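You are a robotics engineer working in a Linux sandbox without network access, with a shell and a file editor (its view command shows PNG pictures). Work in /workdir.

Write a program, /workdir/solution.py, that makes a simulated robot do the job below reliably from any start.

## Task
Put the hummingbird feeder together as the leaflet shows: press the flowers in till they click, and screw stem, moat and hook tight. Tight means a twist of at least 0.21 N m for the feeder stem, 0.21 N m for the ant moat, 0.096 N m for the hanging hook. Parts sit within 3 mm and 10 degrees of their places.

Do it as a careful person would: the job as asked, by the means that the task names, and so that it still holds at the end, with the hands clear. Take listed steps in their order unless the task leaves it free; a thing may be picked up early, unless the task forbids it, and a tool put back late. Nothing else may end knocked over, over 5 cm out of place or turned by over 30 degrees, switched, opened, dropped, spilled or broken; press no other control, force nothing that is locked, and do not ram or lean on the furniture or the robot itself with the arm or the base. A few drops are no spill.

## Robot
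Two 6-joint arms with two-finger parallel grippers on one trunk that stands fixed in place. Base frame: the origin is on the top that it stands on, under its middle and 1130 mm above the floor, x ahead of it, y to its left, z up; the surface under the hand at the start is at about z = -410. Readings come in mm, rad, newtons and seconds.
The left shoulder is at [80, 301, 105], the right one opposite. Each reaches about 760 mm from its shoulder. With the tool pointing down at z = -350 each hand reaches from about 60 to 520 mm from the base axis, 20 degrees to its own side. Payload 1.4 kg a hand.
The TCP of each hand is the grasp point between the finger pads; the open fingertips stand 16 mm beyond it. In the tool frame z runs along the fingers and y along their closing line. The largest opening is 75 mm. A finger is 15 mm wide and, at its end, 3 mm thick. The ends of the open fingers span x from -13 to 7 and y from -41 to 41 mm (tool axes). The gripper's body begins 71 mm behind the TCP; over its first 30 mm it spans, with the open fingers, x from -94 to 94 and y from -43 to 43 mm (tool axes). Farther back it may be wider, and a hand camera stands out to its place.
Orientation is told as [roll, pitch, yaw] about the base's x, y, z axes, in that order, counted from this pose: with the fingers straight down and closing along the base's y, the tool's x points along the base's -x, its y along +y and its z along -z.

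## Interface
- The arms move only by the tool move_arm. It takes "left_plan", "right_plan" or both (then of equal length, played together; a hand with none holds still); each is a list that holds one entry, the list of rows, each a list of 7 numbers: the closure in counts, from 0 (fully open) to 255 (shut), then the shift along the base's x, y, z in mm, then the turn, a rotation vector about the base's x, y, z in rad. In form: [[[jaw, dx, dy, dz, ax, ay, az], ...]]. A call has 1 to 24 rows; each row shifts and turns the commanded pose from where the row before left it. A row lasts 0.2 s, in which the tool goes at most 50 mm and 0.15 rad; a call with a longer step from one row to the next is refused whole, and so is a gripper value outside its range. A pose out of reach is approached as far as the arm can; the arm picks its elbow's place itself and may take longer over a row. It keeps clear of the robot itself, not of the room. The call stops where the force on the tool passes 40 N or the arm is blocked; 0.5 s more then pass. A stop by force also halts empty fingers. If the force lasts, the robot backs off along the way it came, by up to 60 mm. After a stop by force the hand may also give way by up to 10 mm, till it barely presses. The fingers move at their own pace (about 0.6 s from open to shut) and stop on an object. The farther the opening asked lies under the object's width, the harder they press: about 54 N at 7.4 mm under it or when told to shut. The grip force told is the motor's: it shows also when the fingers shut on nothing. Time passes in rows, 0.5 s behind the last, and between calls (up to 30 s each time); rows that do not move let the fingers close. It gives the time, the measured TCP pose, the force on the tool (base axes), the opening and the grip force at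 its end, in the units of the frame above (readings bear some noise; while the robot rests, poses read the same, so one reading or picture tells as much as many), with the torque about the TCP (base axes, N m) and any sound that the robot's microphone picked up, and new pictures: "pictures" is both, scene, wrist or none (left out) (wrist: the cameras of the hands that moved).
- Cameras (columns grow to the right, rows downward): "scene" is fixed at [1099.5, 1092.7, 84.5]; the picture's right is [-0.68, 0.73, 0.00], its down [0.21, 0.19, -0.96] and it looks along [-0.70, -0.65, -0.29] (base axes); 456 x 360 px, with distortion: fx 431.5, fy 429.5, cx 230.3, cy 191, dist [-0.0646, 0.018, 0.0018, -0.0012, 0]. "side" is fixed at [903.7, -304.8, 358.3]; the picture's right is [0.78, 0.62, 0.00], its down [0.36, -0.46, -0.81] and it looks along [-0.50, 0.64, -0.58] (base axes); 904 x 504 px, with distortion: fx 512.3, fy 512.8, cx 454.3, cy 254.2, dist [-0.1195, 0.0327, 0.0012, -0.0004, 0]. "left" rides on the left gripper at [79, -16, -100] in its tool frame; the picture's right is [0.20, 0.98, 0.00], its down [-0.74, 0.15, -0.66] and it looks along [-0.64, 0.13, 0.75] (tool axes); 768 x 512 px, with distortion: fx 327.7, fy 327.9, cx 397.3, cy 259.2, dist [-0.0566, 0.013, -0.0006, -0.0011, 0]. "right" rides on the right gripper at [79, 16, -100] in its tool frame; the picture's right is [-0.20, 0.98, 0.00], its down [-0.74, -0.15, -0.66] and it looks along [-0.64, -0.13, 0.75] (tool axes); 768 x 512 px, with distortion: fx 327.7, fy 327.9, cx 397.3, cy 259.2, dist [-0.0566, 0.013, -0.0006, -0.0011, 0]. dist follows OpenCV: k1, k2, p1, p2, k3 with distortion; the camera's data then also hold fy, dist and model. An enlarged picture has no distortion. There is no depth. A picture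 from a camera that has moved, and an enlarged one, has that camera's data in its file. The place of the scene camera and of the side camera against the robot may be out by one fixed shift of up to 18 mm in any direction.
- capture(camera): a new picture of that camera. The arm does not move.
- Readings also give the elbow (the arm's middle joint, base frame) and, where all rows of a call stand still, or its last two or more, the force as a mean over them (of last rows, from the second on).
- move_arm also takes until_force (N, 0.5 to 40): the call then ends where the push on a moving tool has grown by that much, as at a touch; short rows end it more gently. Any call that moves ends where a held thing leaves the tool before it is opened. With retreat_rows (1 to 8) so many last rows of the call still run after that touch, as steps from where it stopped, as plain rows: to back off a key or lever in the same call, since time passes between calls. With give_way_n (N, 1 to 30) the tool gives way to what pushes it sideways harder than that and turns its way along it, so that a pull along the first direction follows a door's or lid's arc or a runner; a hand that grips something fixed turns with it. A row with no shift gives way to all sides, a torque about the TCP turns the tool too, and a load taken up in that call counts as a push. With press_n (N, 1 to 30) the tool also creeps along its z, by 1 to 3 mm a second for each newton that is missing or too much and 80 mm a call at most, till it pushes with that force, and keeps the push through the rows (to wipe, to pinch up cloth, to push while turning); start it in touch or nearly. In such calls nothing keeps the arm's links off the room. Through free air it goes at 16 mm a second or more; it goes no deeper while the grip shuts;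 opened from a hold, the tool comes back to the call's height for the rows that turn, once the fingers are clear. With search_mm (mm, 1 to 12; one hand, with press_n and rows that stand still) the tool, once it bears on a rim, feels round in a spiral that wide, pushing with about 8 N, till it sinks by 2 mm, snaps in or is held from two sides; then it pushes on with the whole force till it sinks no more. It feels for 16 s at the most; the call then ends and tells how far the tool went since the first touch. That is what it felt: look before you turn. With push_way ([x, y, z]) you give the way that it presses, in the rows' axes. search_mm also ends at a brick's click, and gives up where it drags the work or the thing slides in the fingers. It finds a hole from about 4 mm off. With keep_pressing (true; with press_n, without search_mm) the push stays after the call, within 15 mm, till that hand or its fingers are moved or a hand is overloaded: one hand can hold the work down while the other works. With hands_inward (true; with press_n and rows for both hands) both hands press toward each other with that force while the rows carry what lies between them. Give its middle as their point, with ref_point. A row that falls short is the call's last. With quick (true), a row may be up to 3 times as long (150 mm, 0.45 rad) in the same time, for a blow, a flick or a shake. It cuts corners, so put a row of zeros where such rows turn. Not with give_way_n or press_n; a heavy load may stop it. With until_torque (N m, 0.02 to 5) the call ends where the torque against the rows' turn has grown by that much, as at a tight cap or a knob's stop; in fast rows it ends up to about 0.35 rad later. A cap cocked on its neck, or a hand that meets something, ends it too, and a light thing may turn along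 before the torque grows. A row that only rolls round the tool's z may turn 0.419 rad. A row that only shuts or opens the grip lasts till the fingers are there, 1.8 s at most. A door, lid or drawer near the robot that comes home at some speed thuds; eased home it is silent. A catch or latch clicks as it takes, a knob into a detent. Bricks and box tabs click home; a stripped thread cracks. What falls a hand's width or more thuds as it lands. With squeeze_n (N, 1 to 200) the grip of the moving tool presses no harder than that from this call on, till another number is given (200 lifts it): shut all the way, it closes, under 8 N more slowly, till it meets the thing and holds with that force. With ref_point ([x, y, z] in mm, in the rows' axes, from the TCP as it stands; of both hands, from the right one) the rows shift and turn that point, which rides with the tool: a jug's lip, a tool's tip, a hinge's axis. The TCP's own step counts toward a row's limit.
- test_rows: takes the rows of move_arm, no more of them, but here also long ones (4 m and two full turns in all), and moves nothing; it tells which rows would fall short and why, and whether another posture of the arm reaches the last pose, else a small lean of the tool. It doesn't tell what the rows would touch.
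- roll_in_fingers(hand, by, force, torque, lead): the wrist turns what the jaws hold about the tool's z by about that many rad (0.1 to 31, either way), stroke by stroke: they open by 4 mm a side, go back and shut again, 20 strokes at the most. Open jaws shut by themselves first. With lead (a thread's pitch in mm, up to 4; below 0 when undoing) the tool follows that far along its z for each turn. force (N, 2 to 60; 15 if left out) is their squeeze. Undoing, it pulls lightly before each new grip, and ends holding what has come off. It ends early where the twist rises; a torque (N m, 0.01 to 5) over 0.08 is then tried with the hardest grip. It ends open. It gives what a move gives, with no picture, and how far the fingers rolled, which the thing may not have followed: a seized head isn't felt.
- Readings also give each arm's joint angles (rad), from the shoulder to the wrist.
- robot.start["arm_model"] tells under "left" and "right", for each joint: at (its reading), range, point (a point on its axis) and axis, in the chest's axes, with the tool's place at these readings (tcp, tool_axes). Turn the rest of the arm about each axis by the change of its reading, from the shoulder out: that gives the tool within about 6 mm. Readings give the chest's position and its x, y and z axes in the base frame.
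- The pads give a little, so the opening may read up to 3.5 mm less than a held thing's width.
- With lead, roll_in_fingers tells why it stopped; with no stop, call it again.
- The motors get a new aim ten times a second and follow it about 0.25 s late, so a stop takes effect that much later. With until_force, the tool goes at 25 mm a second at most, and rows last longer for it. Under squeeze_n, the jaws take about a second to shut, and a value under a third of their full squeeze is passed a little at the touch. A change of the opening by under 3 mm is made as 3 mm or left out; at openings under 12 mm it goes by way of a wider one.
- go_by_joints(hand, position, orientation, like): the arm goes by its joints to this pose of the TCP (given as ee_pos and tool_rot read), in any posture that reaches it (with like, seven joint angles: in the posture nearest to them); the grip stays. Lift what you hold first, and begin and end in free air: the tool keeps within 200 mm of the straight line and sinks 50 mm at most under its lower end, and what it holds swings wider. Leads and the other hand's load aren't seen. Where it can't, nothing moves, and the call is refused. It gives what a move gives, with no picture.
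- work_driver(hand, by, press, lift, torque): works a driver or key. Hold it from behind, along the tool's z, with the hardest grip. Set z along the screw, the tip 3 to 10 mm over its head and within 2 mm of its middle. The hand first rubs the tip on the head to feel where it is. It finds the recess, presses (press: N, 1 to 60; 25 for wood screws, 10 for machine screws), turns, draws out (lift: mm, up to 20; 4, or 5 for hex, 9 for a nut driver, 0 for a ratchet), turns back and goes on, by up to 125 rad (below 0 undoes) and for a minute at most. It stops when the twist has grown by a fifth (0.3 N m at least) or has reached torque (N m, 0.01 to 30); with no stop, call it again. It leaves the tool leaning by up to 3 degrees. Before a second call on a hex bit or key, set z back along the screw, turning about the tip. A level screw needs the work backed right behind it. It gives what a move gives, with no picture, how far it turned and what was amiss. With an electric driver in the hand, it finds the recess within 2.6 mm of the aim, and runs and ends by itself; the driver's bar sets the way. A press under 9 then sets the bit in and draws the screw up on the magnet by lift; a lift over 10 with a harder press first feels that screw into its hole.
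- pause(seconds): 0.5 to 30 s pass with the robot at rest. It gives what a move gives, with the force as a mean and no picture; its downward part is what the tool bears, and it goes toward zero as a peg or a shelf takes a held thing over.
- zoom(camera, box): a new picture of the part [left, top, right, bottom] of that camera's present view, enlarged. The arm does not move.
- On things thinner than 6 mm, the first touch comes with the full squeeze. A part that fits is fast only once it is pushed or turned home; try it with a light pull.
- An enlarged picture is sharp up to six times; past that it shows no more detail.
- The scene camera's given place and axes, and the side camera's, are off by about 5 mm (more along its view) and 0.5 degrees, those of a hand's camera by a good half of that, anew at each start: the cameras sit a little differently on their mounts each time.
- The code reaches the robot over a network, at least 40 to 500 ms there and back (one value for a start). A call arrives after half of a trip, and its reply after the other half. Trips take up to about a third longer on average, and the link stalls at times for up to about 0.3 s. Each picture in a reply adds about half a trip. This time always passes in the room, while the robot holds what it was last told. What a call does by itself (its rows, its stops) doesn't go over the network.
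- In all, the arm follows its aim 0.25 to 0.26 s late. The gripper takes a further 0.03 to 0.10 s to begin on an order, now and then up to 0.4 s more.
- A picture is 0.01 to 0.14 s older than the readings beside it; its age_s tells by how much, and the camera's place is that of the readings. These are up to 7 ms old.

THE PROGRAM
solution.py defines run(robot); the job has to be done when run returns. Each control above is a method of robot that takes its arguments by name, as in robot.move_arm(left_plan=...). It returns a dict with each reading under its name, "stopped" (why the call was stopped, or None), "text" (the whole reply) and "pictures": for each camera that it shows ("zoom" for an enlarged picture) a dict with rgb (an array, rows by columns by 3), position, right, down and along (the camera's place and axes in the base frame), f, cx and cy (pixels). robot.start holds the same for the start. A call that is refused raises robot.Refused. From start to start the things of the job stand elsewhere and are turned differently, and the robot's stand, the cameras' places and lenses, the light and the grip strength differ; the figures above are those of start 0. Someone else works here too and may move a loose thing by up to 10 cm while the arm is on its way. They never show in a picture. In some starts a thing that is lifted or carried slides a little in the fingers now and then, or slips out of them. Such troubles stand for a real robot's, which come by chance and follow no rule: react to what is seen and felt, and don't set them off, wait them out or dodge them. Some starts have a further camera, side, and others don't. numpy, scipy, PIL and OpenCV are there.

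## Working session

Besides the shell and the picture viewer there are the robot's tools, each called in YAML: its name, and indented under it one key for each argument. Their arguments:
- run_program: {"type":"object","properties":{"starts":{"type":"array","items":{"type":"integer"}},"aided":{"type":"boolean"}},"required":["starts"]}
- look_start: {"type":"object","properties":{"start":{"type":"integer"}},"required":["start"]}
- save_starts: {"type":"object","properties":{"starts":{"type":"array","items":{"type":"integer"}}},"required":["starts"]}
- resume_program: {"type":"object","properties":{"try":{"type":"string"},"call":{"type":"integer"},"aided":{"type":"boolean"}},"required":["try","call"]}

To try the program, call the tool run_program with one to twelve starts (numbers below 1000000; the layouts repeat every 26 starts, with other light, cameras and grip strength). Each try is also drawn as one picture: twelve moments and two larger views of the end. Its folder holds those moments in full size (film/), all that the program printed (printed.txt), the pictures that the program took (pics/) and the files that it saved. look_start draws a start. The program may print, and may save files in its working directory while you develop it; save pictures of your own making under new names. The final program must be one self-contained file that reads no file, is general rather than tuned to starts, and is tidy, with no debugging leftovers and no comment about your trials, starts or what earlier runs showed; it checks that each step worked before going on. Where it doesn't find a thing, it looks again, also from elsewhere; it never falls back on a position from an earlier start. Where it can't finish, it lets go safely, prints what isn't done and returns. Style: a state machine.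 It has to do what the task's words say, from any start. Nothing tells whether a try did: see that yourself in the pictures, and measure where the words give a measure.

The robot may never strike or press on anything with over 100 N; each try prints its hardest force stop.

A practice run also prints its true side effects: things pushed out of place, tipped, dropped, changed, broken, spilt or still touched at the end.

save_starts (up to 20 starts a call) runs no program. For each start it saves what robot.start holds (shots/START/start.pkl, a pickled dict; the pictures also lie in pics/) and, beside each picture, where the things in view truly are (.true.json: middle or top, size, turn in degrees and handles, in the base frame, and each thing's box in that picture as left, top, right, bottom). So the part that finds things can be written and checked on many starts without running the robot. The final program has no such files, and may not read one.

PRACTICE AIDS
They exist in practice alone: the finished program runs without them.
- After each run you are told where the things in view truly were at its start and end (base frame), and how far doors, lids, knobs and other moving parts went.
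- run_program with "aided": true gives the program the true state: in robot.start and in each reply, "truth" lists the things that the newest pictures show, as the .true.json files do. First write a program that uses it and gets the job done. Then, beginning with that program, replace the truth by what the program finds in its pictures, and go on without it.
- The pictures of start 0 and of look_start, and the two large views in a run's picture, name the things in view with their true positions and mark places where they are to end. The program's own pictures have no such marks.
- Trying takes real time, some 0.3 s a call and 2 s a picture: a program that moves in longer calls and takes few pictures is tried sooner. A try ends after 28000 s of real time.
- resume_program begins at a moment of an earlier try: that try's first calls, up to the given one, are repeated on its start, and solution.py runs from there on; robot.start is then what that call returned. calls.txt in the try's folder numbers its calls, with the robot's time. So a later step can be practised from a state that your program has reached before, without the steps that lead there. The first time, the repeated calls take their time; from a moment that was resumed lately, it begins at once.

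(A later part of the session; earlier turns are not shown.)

```bash
cd /workdir/dev; cat p30_vision.py
```

```text
# ---------------------------------------------------------------- pictures

def tone(colour):
    """Hue shares and a lightly weighted brightness, so that shadows change it little."""
    total = colour.sum(-1, keepdims=True) + 0.06
    return np.concatenate([(colour + 0.02) / total, 0.08 * np.log(total)], -1)


TONES = tone(np.array(list(COLOURS.values())))
ALIKE = {"yellow": ["brass"], "brass": ["yellow"], "white": ["clear"], "clear": ["white"]}


class View:
    """One picture with its camera; colours are relative to the table top's."""

    def __init__(self, picture, pose, table_colour):
        self.pose = pose
        self.focal = np.array([picture["f"], picture.get("fy", picture["f"])])
        self.centre = np.array([picture["cx"], picture["cy"]])
        self.dist = np.array(picture.get("dist", np.zeros(5)), float)
        self.colour = cv2.GaussianBlur(picture["rgb"].astype(np.float32), (0, 0), 0.8)
        self.colour /= np.float32(table_colour)
        self.size = np.array(self.colour.shape[1::-1])
        self.hidden = np.zeros(self.colour.shape[:2], np.uint8)
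        scores = tone(self.colour) @ np.float32(TONES.T) - np.float32((TONES ** 2).sum(1) / 2)
        self.nearest = scores.argmax(-1).astype(np.uint8)

    def project(self, points):
        q = self.pose.inverse(points)
        depth = np.maximum(q[..., 2], 1.0)
        x, y = np.clip(q[..., 0] / depth, -3, 3), np.clip(q[..., 1] / depth, -3, 3)
        k1, k2, p1, p2, k3 = self.dist
        r2 = x * x + y * y
        gain = 1 + r2 * (k1 + r2 * (k2 + r2 * k3))
        return self.centre + self.focal * np.stack(
            [x * gain + 2 * p1 * x * y + p2 * (r2 + 2 * x * x),
             y * gain + 2 * p2 * x * y + p1 * (r2 + 2 * y * y)], -1)

    def rays(self, pixels):
        matrix = np.diag([*self.focal, 1.0])
        matrix[:2, 2] = self.centre
        flat = cv2.undistortPoints(np.reshape(pixels, (-1, 1, 2)).astype(float), matrix, self.dist)
        return unit(np.c_[flat[:, 0], np.ones(len(flat))] @ self.pose.R.T)

    def scale(self, point):
        """Pixels to the millimetre at a point."""
        return self.focal[0] / max(self.pose.inverse(point)[2], 20.0)

    def frames(self, point, margin):
        """Whether a point lies in the picture, or less than margin (mm) outside it."""
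        beyond = np.abs(self.project(point) - self.size / 2) - self.size / 2
        return self.pose.inverse(point)[2] > 40 and beyond.max() < margin * self.scale(point)

    def shows(self, pixels):
        inside = np.all((pixels >= 2) & (pixels < self.size - 3), axis=-1)
        u, v = np.moveaxis(np.clip(pixels, 0, self.size - 1).astype(int), -1, 0)
        return inside & (self.hidden[v, u] == 0)

    def sample(self, pixels):
        """Colours at a two-dimensional array of pixels."""
        return cv2.remap(self.colour, pixels.astype(np.float32), None, cv2.INTER_LINEAR,
                         borderMode=cv2.BORDER_REPLICATE)

    def hide(self, points):
        """Leaves out of account what lies behind the hull of these points."""
        if np.all(self.pose.inverse(points)[:, 2] > 5):
            outline = cv2.convexHull(self.project(points).round().astype(np.int32))
            cv2.fillConvexPoly(self.hidden, outline, 1)
            cv2.polylines(self.hidden, [outline], True, 1, 4)

    def copy(self):
        view = copy.copy(self)
        view.hidden = self.hidden.copy()
        return view

    def without(self, parts):
        view = self.copy()
        for part in parts:
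            view.hide(part.contours(self.pose.p, 8.0)[0])
        return view

    def has_colour(self, points, name, strictly=False):
        """For each point: 1 if it is seen in that colour, -1 if in another, 0 if it is not seen."""
        right = np.isin(COLOUR_NAMES, [name] + ([] if strictly else ALIKE.get(name, [])))
        pixels = self.project(points) + 0.5
        u, v = np.moveaxis(np.clip(pixels, 0, self.size - 1).astype(int), -1, 0)
        return np.where(right[self.nearest[v, u]], 1, -1) * self.shows(pixels)


def spot(view, parts, radius, step=3.0):
    """Finds the level shift, within radius, for which the colours of some parts agree best.

    Returns that shift and the agreement, which is 1 at best.
    """
    eye, (middle, size) = view.pose.p, extent(parts)
    across = turn_onto(UP, unit(middle - eye))[:, :2]
    grid = np.mgrid[-1:1:48j, -1:1:48j].reshape(2, -1).T
    rays = unit(middle + 1.1 * (size + 6) * grid @ across.T - eye)
    reach, colour, _ = first_hit(parts, eye, rays)
    hit = np.isfinite(reach)
    border = cv2.dilate(np.uint8(hit.reshape(48, 48)), np.ones((7, 7), np.uint8)).ravel() > hit
    points = eye + rays * np.where(hit, reach, np.linalg.norm(middle - eye))[:, None]
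    colours, counts = np.unique(colour[hit], return_counts=True)
    groups = [(hit & (colour == c), c, np.sqrt(n)) for c, n in zip(colours, counts) if n > 8]
    total = sum(weight for *_, weight in groups)
    groups.append((border, colours[counts.argmax()], -total))
    offsets = np.arange(-(radius // step), radius // step + 1) * step
    shifts = np.stack(np.meshgrid(offsets, offsets, 0), -1).reshape(-1, 3)
    score = np.zeros(len(shifts))
    for chosen, c, weight in groups:
        probes = points[chosen]
        if len(probes):
            probes = probes[np.linspace(0, len(probes) - 1, min(len(probes), 50)).astype(int)]
            agreement = view.has_colour(shifts[:, None] + probes, COLOUR_NAMES[c], weight < 0)
            score += weight * agreement.mean(1)
    score /= 2 * total
    best = np.argmax(score - 0.03 * np.linalg.norm(shifts, axis=1) / radius)
    return shifts[best], score[best]


def find_spin(view, part):
    """Turns the part about its axis till its marks agree with the view; tells how well they do."""
    points, colour, sign, symmetry = MARKS[part.kind]
    angles = np.arange(60) * 2 * np.pi / 60 / symmetry
    turned = np.array([points @ turn(UP * angle).T for angle in angles])
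    score = sign * view.has_colour(part.pose(turned), colour).mean(1)
    peak = np.maximum(0, score - (score.max() + np.median(score)) / 2)
    peak *= np.abs(wrap(symmetry * (angles - angles[score.argmax()]))) < 1.3
    angle = np.angle(np.sum(peak * np.exp(1j * symmetry * angles))) / symmetry
    part.pose = part.pose @ Pose(R=turn(UP * angle))
    return (score.max() - score.min()) / 2


class Edges:
    """The changes of colour that some parts should cause in a view, and where they do."""

    def __init__(self, view, parts, others, spacing):
        eye = view.pose.p
        found = [part.contours(eye, spacing) for part in parts]
        points, tangents = (np.vstack(column) for column in zip(*found))
        seen = view.shows(view.project(points))
        points, tangents = points[seen], tangents[seen]
        across = unit(np.cross(points - eye, tangents))
        scene = [*parts, *others]
        t0, c0, _ = first_hit(scene, eye, unit(points - 0.08 * across - eye))
        t1, c1, _ = first_hit(scene, eye, unit(points + 0.08 * across - eye))
        keep = (c0 != c1) & (np.minimum(t0, t1) > np.linalg.norm(points - eye, axis=1) - 2)
        self.view = view
        self.points = points[keep]
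        self.change = TONES[c1[keep]] - TONES[c0[keep]]
        along = unit(view.project(self.points + 0.1 * tangents[keep]) - view.project(self.points))
        normal = along[:, ::-1] * [1, -1]
        aside = view.project(self.points + 0.1 * across[keep]) - view.project(self.points)
        self.normal = normal * np.sign(np.sum(normal * aside, 1))[:, None]

    def search(self, reach):
        """Looks for each edge up to reach pixels to either side of where it should be."""
        view = self.view
        offsets = np.arange(-int(reach) - 5, int(reach) + 6)
        start = view.project(self.points)
        line = start[:, None] + offsets[:, None] * self.normal[:, None]
        aside = 1.5 * (self.normal[:, ::-1] * [1, -1])[:, None]
        colour = sum(view.sample(line + k * aside) for k in (-1, 0, 1)) / 3
        strength = np.sum(self.change ** 2, 1)
        level = np.einsum("nsk,nk->ns", tone(colour), self.change / strength[:, None])
        rise = (level[:, 4:] - level[:, :-4])[:, 3:-3] * view.shows(line[:, 5:-5])
        best = np.argmax(np.minimum(rise, 0.7 + 0.1 * rise)
                         * np.exp(-0.5 * (offsets[5:-5] / (1.2 * reach)) ** 2), 1)
        rows = np.arange(len(best))[:, None]
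        self.found = rise[rows[:, 0], best] > 0.22
        window = colour[rows, best[:, None] + np.arange(1, 10)] ** 2
        span = window[:, -1] - window[:, 0]
        share = np.einsum("nsk,nk->ns", window - window[:, :1], span)
        share = np.clip(share / (np.sum(span ** 2, 1)[:, None] + 1e-9), 0, 1)
        offset = offsets[5 + best] + 4.5 - share.sum(1)
        self.pixels = start + offset[:, None] * self.normal
        self.weight = self.found * np.minimum(1, strength / 0.12 ** 2)
        self.plainness = np.minimum(1, strength / 0.04 ** 2) ** 2

    def misfit(self, points):
        return np.sum((self.view.project(points) - self.pixels) * self.normal, 1)


class Fit:
    """What a view tells of a pose: share and length of the edges that agree, and linear equations."""

    def __init__(self, pose, share=0.0, length=0.0, equations=np.zeros((7, 7))):
        self.pose, self.share, self.length = pose, share, length
        self.good = share > 0.5
        self.equations = np.linalg.qr(equations, mode="r")[:6]

    def misfit(self, pose):
        return self.equations @ np.r_[self.pose.step_to(pose), 1]

    def slopes_about(self, point):
        """How the misfit grows with a shift, and with a turn about a point."""
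        shift, twist = self.equations[:, :3], self.equations[:, 3:6]
        return np.c_[shift, twist + np.cross(self.pose.p - point, shift)]


def fit(view, parts, others=(), slack=6.0, shift=10.0, tilt=0.05, spin=0.01):
    """Moves the parts as one body onto their edges in the view.

    slack is how far (mm) they may be off in the picture; shift (mm), tilt and spin (rad) tell how
    well their pose is known. The first part's pose stands for the whole.
    """
    first = parts[0].pose
    seats = [first.inverse @ part.pose for part in parts]
    scale = view.scale(first.p)
    prior = np.diag(np.r_[np.ones(3) / np.square(shift), np.ones(3) / tilt ** 2])
    prior[3:, 3:] += np.outer(first.axis, first.axis) * (1 / spin ** 2 - 1 / tilt ** 2)
    spacing = np.clip(max(part.shape[:, 2].max() for part in parts) / 16, 0.8, 3.0)
    reach = max(slack * scale, 4)
    for _ in range(int(np.ceil(np.log(reach / 4) / np.log(1.7))) + 2):
        edges = Edges(view, parts, others, spacing)
        if len(edges.points) < 12:
            return Fit(first)
        edges.search(reach)
        pose = parts[0].pose
        local = pose.inverse(edges.points)
        for cutoff in np.geomspace(1.5 * reach, max(reach / 2.5, 2.5), 4):
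            error = edges.misfit(pose(local))
            slopes = np.stack([edges.misfit(pose.nudged(step)(local)) - error
                               for step in 1e-4 * np.eye(6)], 1) / 1e-4
            weight = edges.weight * np.maximum(0, 1 - (error / cutoff) ** 2) ** 2
            weight = weight / (0.5 * cutoff) ** 2 * min(1, 60 / (weight.sum() + 1e-9))
            information = slopes.T @ (weight[:, None] * slopes) + prior
            pull = slopes.T @ (weight * error) + prior @ first.step_to(pose)
            pose = pose.nudged(-np.linalg.solve(information, pull))
        for part, seat in zip(parts, seats):
            part.pose = pose @ seat
        reach = max(reach / 1.7, 4)
    error = edges.misfit(pose(local))
    agreeing = edges.plainness[edges.found & (np.abs(error) < max(1.5, 0.5 * scale))].sum()
    return Fit(pose, agreeing / edges.plainness.sum(), agreeing * spacing,
               np.sqrt(weight)[:, None] * np.c_[slopes, error])


def measure(view, part, others, radius, sink=0.3, tilt=0.008):
    """Fits a part that stands within radius of where it is thought to be.

    It is left where it was unless the fit is good.
    """
    before = part.pose
    if radius < 50 and not view.frames(part.middle, part.size / 3):
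        return Fit(before)
    if radius > 4:
        shift, score = spot(view, [part], radius)
        if score < (0.35 if radius > 50 and part.radius < 30 else 0.15):
            return Fit(before)
        part.pose = before.shifted(shift)
    petalled = part.kind == "flower"
    if part.kind == "hook":
        view = view.copy()
        view.hide(part.pose(WIRE_BALL))
    for slack in (5.0, 1.5):
        if petalled:
            find_spin(view, part)
        result = fit(view, [part], others, slack, np.array([8, 8, sink]), tilt,
                     spin=0.2 if petalled else 0.01)
    if not result.good or result.length < 1.5 * part.radius:
        part.pose = before
        return Fit(before)
    return result


def search(views, part, known, **leeway):
    """Seeks a part all over the table, apart from the known ones; returns a view that shows it."""
    found = []
    for view in views:
        masked = view.without(known)
        for x, y in itertools.product(range(250, 620, 120), range(-100, 870, 120)):
            trial = Part(part.kind, Pose([x, y, part.pose.p[2]], part.pose.R))
            if view.frames(trial.middle, 70):
                shift, score = spot(masked, [trial], 60, 4)
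                found.append((score, trial.pose.shifted(shift), view))
    for score, pose, view in sorted(found, key=lambda entry: -entry[0])[:5]:
        trial = Part(part.kind, pose)
        if score > 0.35 and measure(view, trial, known, 0, **leeway).good:
            part.pose = trial.pose
            return view
    return None


def find_fingertip(view, point):
    """The pixel of a dark fingertip near a point; the view is given in tool axes."""
    y, z = np.mgrid[-9:9:0.1, -18:12:0.1]
    plane = point + np.stack([0 * y, y, z], -1)
    colour = view.sample(view.project(plane))
    level = np.minimum(colour.max(-1) + 2 * np.ptp(colour, axis=-1), 1.0)
    dark = level < (np.percentile(level[:, :40], 20) + np.median(level[:, -40:])) / 2
    _, labels = cv2.connectedComponents(cv2.morphologyEx(np.uint8(dark), cv2.MORPH_OPEN,
                                                         np.ones((7, 7), np.uint8)))
    finger = labels == np.bincount(labels[:, :40].ravel(), dark[:, :40].ravel()).argmax()
    end = z[finger].max()
    cap = finger & (z > end - 0.8)
    if end > 11 or np.ptp(y[cap]) > 4.5:
        return None
    return view.project(point + [0, y[cap].mean(), end + 0.05])
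```

```bash
cd /workdir/dev; cat p40_arm.py p50_hand.py
```

```text
# ---------------------------------------------------------------- the arm's build

REAL_JOINTS = [0, 1, 3, 4, 5, 6]
FINGERTIP = np.array([6.0, 1.6, 15.3])     # its corner on the camera's side, from the pad's middle
PAD_END = np.array([1.0, 0.0, 17.0])       # middle of the fingertips, as they meet things

# Convex pieces of one finger (y counts from its pad) and of the gripper's body, in tool axes.
KNEE = [(6, 0, -13), (6, 7, -13), (-30, 0, -13), (-30, 7, -13)]
FINGER = [np.array([(6, 0, 15.5), (6, 3.3, 15.5), (-4, 0, 15.5), (-4, 3.3, 15.5), *KNEE]),
          np.array([(5, 0, -71), (5, 25, -71), (5, 25, -52), (-70, 0, -45), (-70, 20, -62), *KNEE])]
HOUSING = np.array([(x, y, z) for x in (-94, 7) for y in (-43, 43) for z in (-66, -100)])


def hand_pieces(opening):
    return [HOUSING] + [(piece + [0, opening / 2, 0]) * [1, side, 1]
                        for piece in FINGER for side in (-1, 1)]


def heading_of(tool):
    """The direction on the table at right angles to the closing line, away from the camera."""
    return np.arctan2(-tool.R[0, 1], tool.R[1, 1])


def tool_reading(reply, hand="left"):
    R = Rotation.from_euler("xyz", reply[hand + "_tool_rot"]).as_matrix()
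    return Pose(reply[hand + "_ee_pos"], R @ DOWNWARD)


def camera_reading(picture):
    return Pose(picture["position"], squared_up([picture[k] for k in ("right", "down", "along")]))


class Chain:
    """The joints of the left arm as its own model tells them."""

    def __init__(self, start):
        model = start["arm_model"]["left"]
        chest = np.array(start["chest position"])
        self.zero, self.limits, points, axes = (
            np.array(model[key])[REAL_JOINTS] for key in ("at", "range", "point", "axis"))
        self.points, self.axes = points + chest, unit(axes)
        self.tool = Pose(model["tcp"] + chest, squared_up(model["tool_axes"]))

    def frames(self, joints):
        """The tool's pose, and a point and the axis of each joint."""
        R, p = np.eye(3), np.zeros(3)
        points, axes = np.empty((2, 6, 3))
        for i, angle in enumerate(joints - self.zero):
            points[i], axes[i] = R @ self.points[i] + p, R @ self.axes[i]
            R = R @ turn(self.axes[i] * angle)
            p = points[i] - R @ self.points[i]
        return Pose(p, R) @ self.tool, points, axes

    def pose(self, joints):
        return self.frames(joints)[0]

    def torques(self, joints, point, force):
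        """The torque (N m) that a force at a point puts on each joint."""
        _, points, axes = self.frames(joints)
        return np.cross(axes, point - points) @ force / 1000

    def weight(self, joints):
        """Roughly the torque that the arm's own weight puts on each joint."""
        tool, points, axes = self.frames(joints)
        middles = np.vstack([(points[1:4] + points[2:5]) / 2, points[5], points[5] + 40 * tool.axis])
        masses = np.array([1.5, 1.0, 0.45, 0.4, 0.6]) * (np.arange(1, 6) >= np.arange(6)[:, None])
        levers = np.cross(axes[:, None], middles - points[:, None])[..., 2]
        return -0.00981 * np.sum(masses * levers, 1)

    def solve(self, pose, joints):
        """Joint angles for a tool pose, sought from the given ones; None if there are none."""
        for _ in range(25):
            tool, points, axes = self.frames(joints)
            error = tool.step_to(pose) * [1, 1, 1, 200, 200, 200]
            if np.abs(error).max() < 0.01:
                return joints
            slopes = np.vstack([np.cross(axes, tool.p - points).T, 200 * axes.T])
            step = slopes.T @ np.linalg.solve(slopes @ slopes.T + 9 * np.eye(6), error)
            joints = joints + step * min(1, 0.5 / np.abs(step).max())
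            joints[2] = max(joints[2], 0.05)
        return None


class Build:
    """Where the tool and its camera truly are for given joint readings.

    The errors are: height and tilt of the stand, an offset for each joint, the sag of three joints
    per N m, the play of the first joint, and the camera's place on its mount.
    """

    EXPECTED = np.r_[np.zeros(9), 0, 0.0008, 0.012, 0.0023, np.zeros(6)]
    SPREAD = np.r_[10, 0.02, 0.02, 1e-4, [0.03] * 4, 0.1, 0.0005, 0.0005, 0.005, 0.001,
                   [3] * 3, [0.006] * 3]

    def __init__(self, chain, read_mount, errors=EXPECTED):
        self.chain, self.read_mount, self.errors = chain, read_mount, errors
        self.stand = Pose((0, 0, errors[0])).turned(turn([*errors[1:3], 0]), chain.points[0])
        self.mount = read_mount.nudged(errors[13:])

    def bend(self, weight, lean):
        """What the joints stand beyond their readings."""
        errors = self.errors
        return errors[3:9] + np.r_[-errors[12] * lean, errors[9:12] * weight[1:4], 0, 0]

    def tool(self, joints, lean=0.0):
        return self.stand @ self.chain.pose(joints + self.bend(self.chain.weight(joints), lean))

    def solve(self, pose, near, lean=0.0, margin=0.02):
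        """The joint readings that put the tool at a true pose; None if it is out of reach."""
        joints = self.chain.solve(self.stand.inverse @ pose, near)
        if joints is None:
            return None
        joints = joints - self.bend(self.chain.weight(joints), lean)
        low, high = self.chain.limits.T
        return joints if np.all((joints > low + margin) & (joints < high - margin)) else None


def calibrate(build, surveys, tips, places):
    """Fits the arm's errors and the parts' places to what the camera saw.

    surveys holds (joints, lean, camera pose assumed, {kind: Fit}), tips holds (view, point in the
    tool, pixel), places the rough position of each kind.
    """
    kinds = list(places)
    count = len(Build.EXPECTED)
    jitter = np.r_[[0.4] * 3, [0.002] * 3]
    weights, whiteners = [], []
    for joints, _, camera, fits in surveys:
        weights.append(build.chain.weight(joints))
        slopes = np.vstack([fit.slopes_about(camera.p) for fit in fits.values()]) * jitter
        whiteners.append(np.linalg.inv(np.linalg.cholesky(np.eye(len(slopes)) + slopes @ slopes.T)))

    def unpack(values):
        spots = {kind: np.r_[xy, TABLE_Z] for kind, xy in zip(kinds, values[count:].reshape(-1, 2))}
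        return Build(build.chain, build.read_mount, values[:count]), spots

    def misfit(values):
        trial, spots = unpack(values)
        rows = [(trial.errors - Build.EXPECTED) / Build.SPREAD]
        for (joints, lean, camera, fits), weight, whitener in zip(surveys, weights, whiteners):
            true = trial.stand @ build.chain.pose(joints + trial.bend(weight, lean)) @ trial.mount
            back = camera @ true.inverse
            rows.append(whitener @ np.concatenate([
                fit.misfit(back @ Pose(spots[kind], fit.pose.R)) for kind, fit in fits.items()]))
        for view, point, pixel in tips:
            view.pose = trial.mount
            rows.append((view.project(point) - pixel) / (0.12 * view.scale(point)))
        return np.concatenate(rows)

    start = np.r_[build.errors, np.ravel([places[kind][:2] for kind in kinds])]
    scale = np.r_[Build.SPREAD, np.full(2 * len(kinds), 5.0)]
    result = least_squares(misfit, start, x_scale=scale, loss="soft_l1", f_scale=1.5, max_nfev=25)
    return *unpack(result.x), np.sqrt(np.mean(result.fun ** 2))

# ---------------------------------------------------------------- moving the hand

class Setback(Exception):
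    """A step did not work out and has to be taken up again."""


class Hand:
    """The left arm, steered in true poses, with its gripper and camera."""

    TRAIL = np.array([4, 12, 6.5, 7, 5, 4]) / 1000     # how far each joint trails its command
    STIFFNESS = np.array([80, 80, 80, 10, 10, 10])     # N m per rad

    def __init__(self, robot):
        self.robot = robot
        start = robot.start
        self.chain = Chain(start)
        self.build = Build(self.chain,
                           tool_reading(start).inverse @ camera_reading(start["pictures"]["left"]))
        self.aim = self.goal = np.array(start["left_joint angles"])[REAL_JOINTS]
        self.way = self.trim = np.zeros(6)
        self.lean = 0.0
        self.closure = 0.0
        self.sounds = ""
        self.table_colour = np.ones(3)
        self.read(start)

    def read(self, reply):
        joints = np.array(reply["left_joint angles"])[REAL_JOINTS]
        tool, points, axes = self.chain.frames(joints)
        slopes = np.vstack([np.cross(axes, tool.p - points).T / 0.15, axes.T / 0.001])
        error = tool.step_to(tool_reading(reply)) / np.repeat([0.15, 0.001], 3)
        joints += np.linalg.solve(slopes.T @ slopes + np.eye(6) / 0.0007 ** 2, slopes.T @ error)
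        self.joints = joints
        self.opening = reply["left_grip_width"]
        self.twist = reply["left_ft_torque"][2]
        self.sounds += "".join(line for line in reply.get("text", "").splitlines()
                               if line.startswith("heard"))

    @property
    def pose(self):
        return self.build.tool(self.joints, self.lean)

    def command(self, aims, **options):
        """Commands the joints through the aims; tells whether the arm was left to do so."""
        last, rows, swivel = self.chain.pose(self.aim), [], self.joints[0]
        for aim in aims:
            if abs(aim[0] - swivel) > 0.008:
                self.lean, swivel = np.sign(aim[0] - swivel), aim[0]
            goal = self.chain.pose(aim)
            length = np.linalg.norm(last.step_to(goal).reshape(2, 3), axis=1)
            for left in range(int(np.max(length / [48, 0.145])) + 1, 0, -1):
                step = last.step_to(goal) / left
                step = np.r_[step[:3].round(1), step[3:].round(3)]
                last = last.nudged(step)
                rows.append([self.closure, *step.tolist()])
        for first in range(0, len(rows), 24):
            reply = self.robot.move_arm(left_plan=[rows[first:first + 24]], **options)
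            self.read(reply)
            if reply["stopped"] or "out of reach" in reply["text"]:
                self.aim = self.goal = self.joints
                self.way = self.trim = np.zeros(6)
                return False
        reached = self.chain.solve(last, aim)
        self.aim = aim if reached is None else reached
        return True

    def follow(self, path, press=0.0, **options):
        """Takes the joints through some postures, leading them by as much as they trail.

        With press, they are also led by what makes the tool bear down with that force.
        """
        aims = []
        give = 1 / self.STIFFNESS + self.build.errors[[9, 9, 10, 11, 11, 11]]
        for joints in path:
            self.way = np.clip(self.way + (joints - self.goal) / 0.002, -1, 1)
            self.goal = joints
            load = self.chain.torques(joints, self.chain.pose(joints)(PAD_END), -press * UP)
            aims.append(joints + self.TRAIL * self.way + self.trim + give * load)
        return self.command(aims, **options)

    def go(self, path):
        """Follows a path on which nothing should be in the way."""
        if not path:
            raise Setback("the arm has no way there")
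        if not self.follow(path):
            raise Setback("the arm was stopped on its way")

    def sweep(self, first, last):
        """The postures on the way from one to another by the joints."""
        poses = [self.chain.pose(joints) for joints in np.linspace(first, last, 9)]
        longest = np.max([np.linalg.norm(a.step_to(b).reshape(2, 3), axis=1)
                          for a, b in zip(poses, poses[1:])], 0)
        return list(np.linspace(first, last, int(8 * np.max(longest / [32, 0.11])) + 2)[1:])

    def through(self, joints, poses):
        """The postures that lead on from one through some poses; none if they are out of reach."""
        path = [joints]
        for pose in poses:
            path.append(self.build.solve(pose, path[-1], self.lean, 0.0))
            if path[-1] is None:
                return []
        return path[1:]

    def line(self, joints, pose, stride):
        """The postures, stride mm apart, on a straight line to a pose."""
        start = self.build.tool(joints, self.lean)
        step = start.step_to(pose)
        count = int(max(np.linalg.norm(step[:3]) / stride, np.linalg.norm(step[3:]) / 0.1)) + 1
        return self.through(joints, [start.nudged(step * (i + 1) / count) for i in range(count)])

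    def move(self, pose, stride=10.0):
        path = self.line(self.goal, pose, stride)
        self.go(path + path[-1:])

    def off(self, pose):
        """How far the tool is from a pose, in mm; height and turn count less."""
        return np.linalg.norm(self.pose.step_to(pose) * [1, 1, 0.4, 30, 30, 15])

    def come_down(self, pose, rise=9.0):
        """Comes down onto a pose in free air, each joint from one side, and learns from the miss."""
        top = self.line(self.goal, pose.shifted(UP * rise), 10)
        down = top and self.line(top[-1], pose, 3.1)
        if down:
            travel = down[-1] - top[-1]
            sway = np.where(travel > 0.001, -1, 1) * np.maximum(0, 0.008 - np.abs(travel))
            down = top + [top[-1] + sway, top[-1]] + down + down[-1:] * 3
        self.go(down)
        miss = self.goal - self.joints
        note("  down", self.pose.step_to(pose)[:3], (self.trim * 1000).round(), self.way.round(1))
        if np.abs(miss).max() < 0.025:
            self.trim = np.clip(self.trim + 0.45 * miss, -0.012, 0.012)

    def settle(self, pose, tolerance, tries=4):
        for _ in range(tries):
            if self.off(pose) > tolerance:
                self.come_down(pose)

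    def relax(self):
        self.goal, self.way = self.joints, np.zeros(6)
        self.command([self.joints] * 2)

    def set_opening(self, opening):
        self.closure = float(np.clip(round(255 * (1 - opening / 75)), 0, 255))
        self.command([self.aim])

    def picture(self):
        return self.robot.capture(camera="left")["pictures"]["left"]

    def look(self):
        return self.view(self.picture(), self.pose, self.opening)

    def look_closer(self, view, point, radius):
        """An enlarged picture of what lies round a point in the present view."""
        half = np.clip(radius * view.scale(point), 43, 250) * np.array([1.5, 1])
        centre = np.clip(view.project(point), half, view.size - half)
        box = np.r_[centre - half, centre + half].astype(int).tolist()
        picture = self.robot.zoom(camera="left", box=box)["pictures"]["zoom"]
        return self.view(picture, self.pose, self.opening)

    def view(self, picture, tool, opening):
        """A picture with its true camera, and with the hand itself masked."""
        view = View(picture, tool @ self.build.mount, self.table_colour)
        for piece in hand_pieces(opening):
            view.hide(tool(piece))
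        return view

    def guess(self, pose):
        """A posture from which to seek the joints for a pose."""
        outward = self.bearing(pose.p)
        return np.array([-outward, 1.2, 1.3, 0.5, 1.57, wrap(heading_of(pose) - outward)])

    def posture(self, pose):
        return self.build.solve(pose, self.guess(pose))

    def bearing(self, point):
        x, y, _ = point - self.chain.points[0]
        return np.arctan2(y, x)

    def facing(self, point, yaw=0.0, tilt=0.0):
        return turn(UP * (self.bearing(point) + yaw)) @ turn([0, -tilt, 0]) @ DOWNWARD
```

```bash
cd /workdir/dev; cat p60_survey.py p70_plan.py p80_bench.py
```

```text
# ---------------------------------------------------------------- getting one's bearings

# Outlooks: bearing (deg) and distance from the arm's base, height, yaw and tilt (deg) of the tool.
CLOSE_UPS = [(48, 440, -240, 0, 10), (42, 400, -240, 80, 0), (20, 370, -230, -75, 0),
             (5, 280, -260, 0, 20), (0, 400, -240, 60, -15), (-15, 400, -230, 100, 0),
             (-40, 400, -250, 0, 0), (-35, 300, -240, -50, 15), (-25, 290, -250, 20, 25),
             (-5, 330, -270, 0, -5)]
OVERVIEW = [(-38, 300, -90, 0, -20), (-30, 330, -90, 0, -3), (0, 320, -90, 0, -5),
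            (35, 350, -90, 0, -18), (42, 380, -90, 0, 0)]
LANDMARKS = ["dish", "ring", "guard", "cover", "shade", "moat", "stem"]


def park_right_arm(robot):
    shift = np.array([300, -250, 112]) - robot.start["right_ee_pos"]
    count = int(np.linalg.norm(shift) / 35) + 1
    robot.move_arm(right_plan=[[[0, *(shift / count).tolist(), 0, 0, 0]] * count])


def outlook_pose(hand, outlook):
    bearing, distance, z, yaw, tilt = outlook
    point = hand.chain.points[0] * [1, 1, 0] + turn(UP * np.radians(bearing)) @ [distance, 0, z]
    return Pose(point, hand.facing(point, np.radians(yaw), np.radians(tilt)))


def visit(hand, outlook):
    """Takes a picture from an outlook; returns it with the joint readings."""
    joints = hand.posture(outlook_pose(hand, outlook))
    if joints is not None:
        hand.go(hand.sweep(hand.joints, joints) + [joints] * 4)
    return hand.picture(), hand.joints, hand.lean, hand.opening


def shot_view(hand, shot):
    picture, joints, lean, opening = shot
    return hand.view(picture, hand.build.tool(joints, lean), opening)


def table_colour(view):
    """The commonest colour on the part of the table before the arm."""
    points = np.stack(np.mgrid[260:500:6, 100:550:6, TABLE_Z:TABLE_Z + 1], -1).reshape(1, -1, 3)
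    pixels = view.project(points)
    return np.median(view.sample(pixels)[view.shows(pixels)], 0)


def see_fingertips(hand):
    """Pixels of both fingertips at several openings, which tie the camera to the fingers."""
    tips = []
    for opening in (20, 48, 75):
        hand.set_opening(opening)
        picture = hand.robot.zoom(camera="left", box=[250, 120, 550, 320])["pictures"]["zoom"]
        view = View(picture, hand.build.mount, hand.table_colour)
        for side in (-1, 1):
            point = (FINGERTIP + [0, hand.opening / 2, 0]) * [1, side, 1]
            pixel = find_fingertip(view, point)
            if pixel is not None:
                tips.append((view, point, pixel))
    return tips


def survey(hand):
    """Looks over the table and learns the arm's errors; returns the views, the newest first."""
    hand.table_colour = table_colour(shot_view(hand, visit(hand, OVERVIEW[2])))
    tips = see_fingertips(hand)
    shots = [visit(hand, outlook) for outlook in CLOSE_UPS]
    tips += see_fingertips(hand)
    shots += [visit(hand, outlook) for outlook in OVERVIEW]
    if len(tips) < 4:
        raise Setback("the fingertips cannot be made out")
    views = [shot_view(hand, shot) for shot in shots[len(CLOSE_UPS):]]
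    parts = [Part(kind, Pose([0, 0, TABLE_Z])) for kind in LANDMARKS]
    places = {part.kind: part.pose.p for part in parts if search(views, part, [], sink=8, tilt=0.03)}
    for radius, sink, tilt in ((40, 8, 0.03), (8, 2, 0.01)):
        surveys = []
        for shot in shots:
            view = shot_view(hand, shot)
            parts = [Part(kind, Pose(place)) for kind, place in places.items()]
            fits = {part.kind: measure(view, part, but(parts, part), radius, sink, tilt)
                    for part in parts}
            fits = {kind: result for kind, result in fits.items() if result.share > 0.65}
            if fits:
                surveys.append((shot[1], shot[2], view.pose, fits))
        if len(surveys) < 6:
            raise Setback("too few of the parts are in sight")
        hand.build, places, scatter = calibrate(hand.build, surveys, tips, places)
        note("survey", [len(s[3]) for s in surveys], len(tips), round(scatter, 2))
    return ([shot_view(hand, shot) for shot in shots[::-1]],
            [Part(kind, Pose(place)) for kind, place in places.items()])

# ---------------------------------------------------------------- planning

# How a part is held: distance of the hold from its axis, height of the fingertips on it, width
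# there, opening on the way, and the tilt of the hand that suits it best.
Grip = namedtuple("Grip", "offset z width opening tilt")
GRIPS = {
    "ring": Grip(88.2, 1.0, 4, 16, 0.0), "guard": Grip(0, 5.5, 26, 42, 0.0),
    "cover": Grip(0, 12.5, 28, 44, 0.0), "flower": Grip(0, 13.0, 24, 33, 0.3),
    "stem": Grip(0, 68.0, 22, 40, 0.0), "shade": Grip(0, 26.5, 26, 42, 0.0),
    "moat": Grip(0, 11.0, 48, 64, 0.0), "hook": Grip(0, 42.0, 3.6, 44, 0.2),
}
CAMERA_ARM = np.array(list(itertools.product((-15, 98), (-32, 6), (-128, -88))))
WRIST = circle(33, 0, 8).repeat(2, 0) + np.tile([(-44, 0, -100), (-44, 0, -170)], (8, 1))


def planes(points):
    return np.unique(ConvexHull(points).equations.round(3), axis=0)


class Room:
    """Tells how far the hand, with what it holds, stays from some parts and from the table."""

    def __init__(self, hand, parts, opening, load=None):
        self.hand = hand
        self.clouds = [(part, part.pose(surface(part.kind))) for part in parts]
        self.pieces = [*hand_pieces(opening), CAMERA_ARM, WRIST]
        if load is not None:
            rim = circle(load.radius, 0, 12) * 1.04
            self.pieces.append(load.pose(np.vstack([rim, rim + UP * load.height])))
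        self.planes = [planes(piece) for piece in self.pieces]

    def gaps(self, joints):
        """The gap between each piece of the hand and the parts, in mm; last, that of the wrist."""
        tool = self.hand.build.tool(joints)
        near = [cloud for part, cloud in self.clouds
                if np.linalg.norm(part.middle - tool([0, 0, -60])) < part.size + 210]
        points = np.vstack([*near, [[0, 0, 1e4]]])
        local = tool.inverse(points)
        gaps = [np.max(local @ faces[:, :3].T + faces[:, 3], 1).min() for faces in self.planes]
        _, centres, axes = self.hand.chain.frames(joints)
        motors = np.array([centres[3], centres[4] + 25 * axes[4], (centres[2] + 2 * centres[3]) / 3])
        return np.r_[gaps, np.linalg.norm(points[:, None] - motors, axis=2).min() - 58]

    def cramp(self, joints):
        """A price for a posture in which the hand works close to things; inf if it would touch."""
        tool = self.hand.build.tool(joints)
        gaps = self.gaps(joints)
        fingers, rest = gaps[1:3].min(), np.delete(gaps, [1, 2]).min()
        corners = tool(np.vstack([HOUSING, CAMERA_ARM]))
        rest = min(rest, corners[:, 2].min() - TABLE_Z)
        if fingers < 1.5 or rest < 5:
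            return np.inf
        leaflet = np.min(corners[:, 0] + 0.8 * (corners[:, 2] - TABLE_Z)) - 240
        stretch = max(0, 0.75 - joints[2])
        return 1 / min(fingers, 6) + 4 / min(rest, 30) + max(0, -leaflet) / 15 + 4 * stretch ** 2

    def free(self, path, floor):
        corners = np.vstack(self.pieces)
        return all(self.hand.build.tool(joints)(corners)[:, 2].min() > floor
                   and self.gaps(joints).min() > 14 for joints in path)

    def route(self, pose, floor):
        """Postures that take the hand to a pose, over floor and whatever is in the way."""
        hand = self.hand
        start, goal = hand.pose, hand.posture(pose)
        if goal is None:
            return []
        for level in np.arange(max(start.p[2], pose.p[2]), 0, 15):
            up = hand.line(hand.joints, start.shifted(UP * (level - start.p[2])), 22)
            down = hand.line(goal, pose.shifted(UP * (level - pose.p[2])), 18)
            if up and down:
                across = hand.sweep(up[-1], down[-1])
                if self.free(across, floor):
                    return up + up[-1:] + across + down[::-1] + [goal]
        return []


def best_posture(hand, room, choices, rises=(0, 25, 70)):
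    """Of some (price, tool pose) choices, the cheapest that can be reached from above."""
    best = (np.inf, None)
    for price, pose in sorted(choices, key=lambda choice: choice[0]):
        if price + 0.3 >= best[0]:
            break
        joints, worst = hand.guess(pose), 0.0
        for rise in rises:
            joints = hand.build.solve(pose.shifted(UP * rise), joints, margin=0.12)
            worst = np.inf if joints is None else max(worst, room.cramp(joints))
            if price + worst >= best[0]:
                break
        else:
            best = (price + worst, pose)
    return best[1]


def grasp_pose(part, heading, tilt, side=1):
    """The tool's pose on a standing part; the jaws close across the heading."""
    grip = GRIPS[part.kind]
    R = turn(UP * heading) @ turn([0, -tilt, 0]) @ DOWNWARD
    point = part.pose([0, 0, grip.z + 3 * abs(np.sin(tilt))]) + side * grip.offset * R[:, 1]
    return Pose(point - R @ PAD_END, R)


def grasp_choices(hand, part):
    """(price, tool pose) for the ways in which a standing part can be taken."""
    spin = part.pose.spin
    headings = {"ring": spin + np.radians(np.arange(0, 360, 60)),
                "flower": spin + np.radians(np.arange(18, 360, 36)),
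                "hook": spin + np.radians(np.add.outer([0, 180], [-30, -15, 0, 15, 30]).ravel())}
    outward = hand.bearing(part.pose.p)
    for heading in headings.get(part.kind, outward + np.radians(np.arange(-105, 106, 15))):
        yaw = abs(wrap(heading - outward))
        for tilt in np.radians(np.arange(-15, 46, 5)):
            for side in (1, -1) if part.kind == "ring" else (1,):
                if yaw < 2.0:
                    askew = abs(np.sin(heading - spin)) if part.kind == "hook" else 0
                    price = 0.15 * yaw + 1.5 * abs(tilt - GRIPS[part.kind].tilt) + askew
                    yield price, grasp_pose(part, heading, tilt, side)


def place_choices(hand, seat, place):
    """(price, tool pose) for putting a held part at a place, turned any way about its axis."""
    tool = Pose(place.p, turn_onto(UP, place.axis)) @ seat.inverse
    for yaw in np.radians(np.arange(-105, 106, 15)):
        yield 0.15 * abs(yaw), tool.turned(
            turn(place.axis * (hand.bearing(place.p) + yaw - heading_of(tool))), place.p)

# ---------------------------------------------------------------- what stands where

HOLDER_LIFT = 5.0                          # how high the flowers stand in their holder
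NUDGE = 115.0                              # how far someone may have moved a thing


def standing(kind, place):
    return Part(kind, Pose([*place[:2], TABLE_Z + (HOLDER_LIFT if kind == "flower" else 0)]))


class Bench:
    """The feeder so far, the loose parts whose places are known, and those yet to be found."""

    def __init__(self, views, landmarks):
        self.feeder = [part for part in landmarks if part.kind == "dish"]
        self.loose = but(landmarks, *self.feeder)
        found = [part.kind for part in landmarks]
        self.unseen = [standing(step.kind, (0, 0)) for step in STEPS if step.kind not in found]
        if not self.feeder:
            raise Setback("the dish is not in sight")
        self.seek(views)

    @property
    def things(self):
        return self.feeder + self.loose

    @property
    def top(self):
        """The height of the feeder as it is so far."""
        return max(part.pose.p[2] + part.height for part in self.feeder)

    @property
    def floor(self):
        """The height above which no loose part is met, wherever it may have been moved."""
        return TABLE_Z + 14 + max(part.height for part in self.loose + self.unseen + self.feeder[:1])

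    def found(self, part, view):
        part.pose = part.pose.levelled()
        if part.kind in MARKS:
            find_spin(view, part)
        if part in self.unseen:
            self.unseen.remove(part)
            self.loose.append(part)

    def lose(self, part):
        self.feeder, self.loose = but(self.feeder, part), but(self.loose, part)
        self.unseen.append(standing(part.kind, part.pose.p))

    def seek(self, views):
        """Seeks the unseen parts all over the table."""
        for kind in dict.fromkeys(part.kind for part in self.unseen):
            alike = [part for part in self.unseen if part.kind == kind]
            view = search(views, alike[0], self.things)
            if view:
                self.found(alike[0], view)
                for view in [view, *views]:
                    self.seek_near(view, [p for p in alike if p in self.unseen], alike[0].pose.p)

    def seek_near(self, view, parts, place=None):
        """Seeks parts round a place, or else round their own; returns those that it finds."""
        seen = []
        for part in parts:
            known = but(self.things, *but(parts, *seen))
            trial = standing(part.kind, part.pose.p if place is None else place)
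            if measure(view.without(known), trial, known, NUDGE).good:
                part.pose = trial.pose
                self.found(part, view)
                seen.append(part)
            elif place is not None:
                break
        return seen

    def see_loose(self, view, place):
        """Measures the loose parts round a place anew; returns those that are seen."""
        near = [part for part in self.loose if np.linalg.norm(part.pose.p - place) < 170
                and view.frames(part.middle, 0)]
        seen = [part for part in near if measure(view, part, but(self.things, part), 8).good]
        for part in seen:
            self.found(part, view)
        seen += self.seek_near(view, but(near, *seen))
        return seen + self.seek_near(view, [p for p in self.unseen if p.kind == "flower"], place)

    def see_feeder(self, view, held=(), close=False):
        """Measures the feeder anew and tells whether it is seen.

        The ring has some play, so it counts only where too little else is in sight.
        """
        first = self.feeder[0].pose
        seats = [first.inverse @ part.pose for part in self.feeder]
        core = [part for part in self.feeder if part.kind != "ring"]
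        cover = [part for part in core if part.kind == "cover"]
        for radius in (0,) if close else (0, 20, NUDGE):
            start = first
            if radius:
                start = first.shifted(spot(view.without(held), self.feeder, radius)[0])
                self.put_feeder(start, seats)
                if cover:
                    trial = copy.copy(cover[0])
                    find_spin(view, trial)
                    start = start.turned(trial.pose.R @ cover[0].pose.R.T)
            for parts in (core,) if close else (core, self.feeder):
                self.put_feeder(start, seats)
                result = fit(view, parts, [*but(self.things, *parts), *held], 1.5 if close else 5,
                             np.array([3, 3, 0.05]), 0.002, 0.002 if close or not cover else 0.06)
                note("   feeder", radius, close, len(parts), result.share, round(result.length), first.step_to(result.pose)[:3], np.degrees(first.step_to(result.pose)[5]), truth(core[0]))
                if result.good and result.length > (15 if close else 80):
                    self.put_feeder(result.pose.levelled(result.pose(UP * 50)), seats)
                    return True
            self.put_feeder(first, seats)
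        return False

    def put_feeder(self, pose, seats):
        for part, seat in zip(self.feeder, seats):
            part.pose = pose @ seat
```

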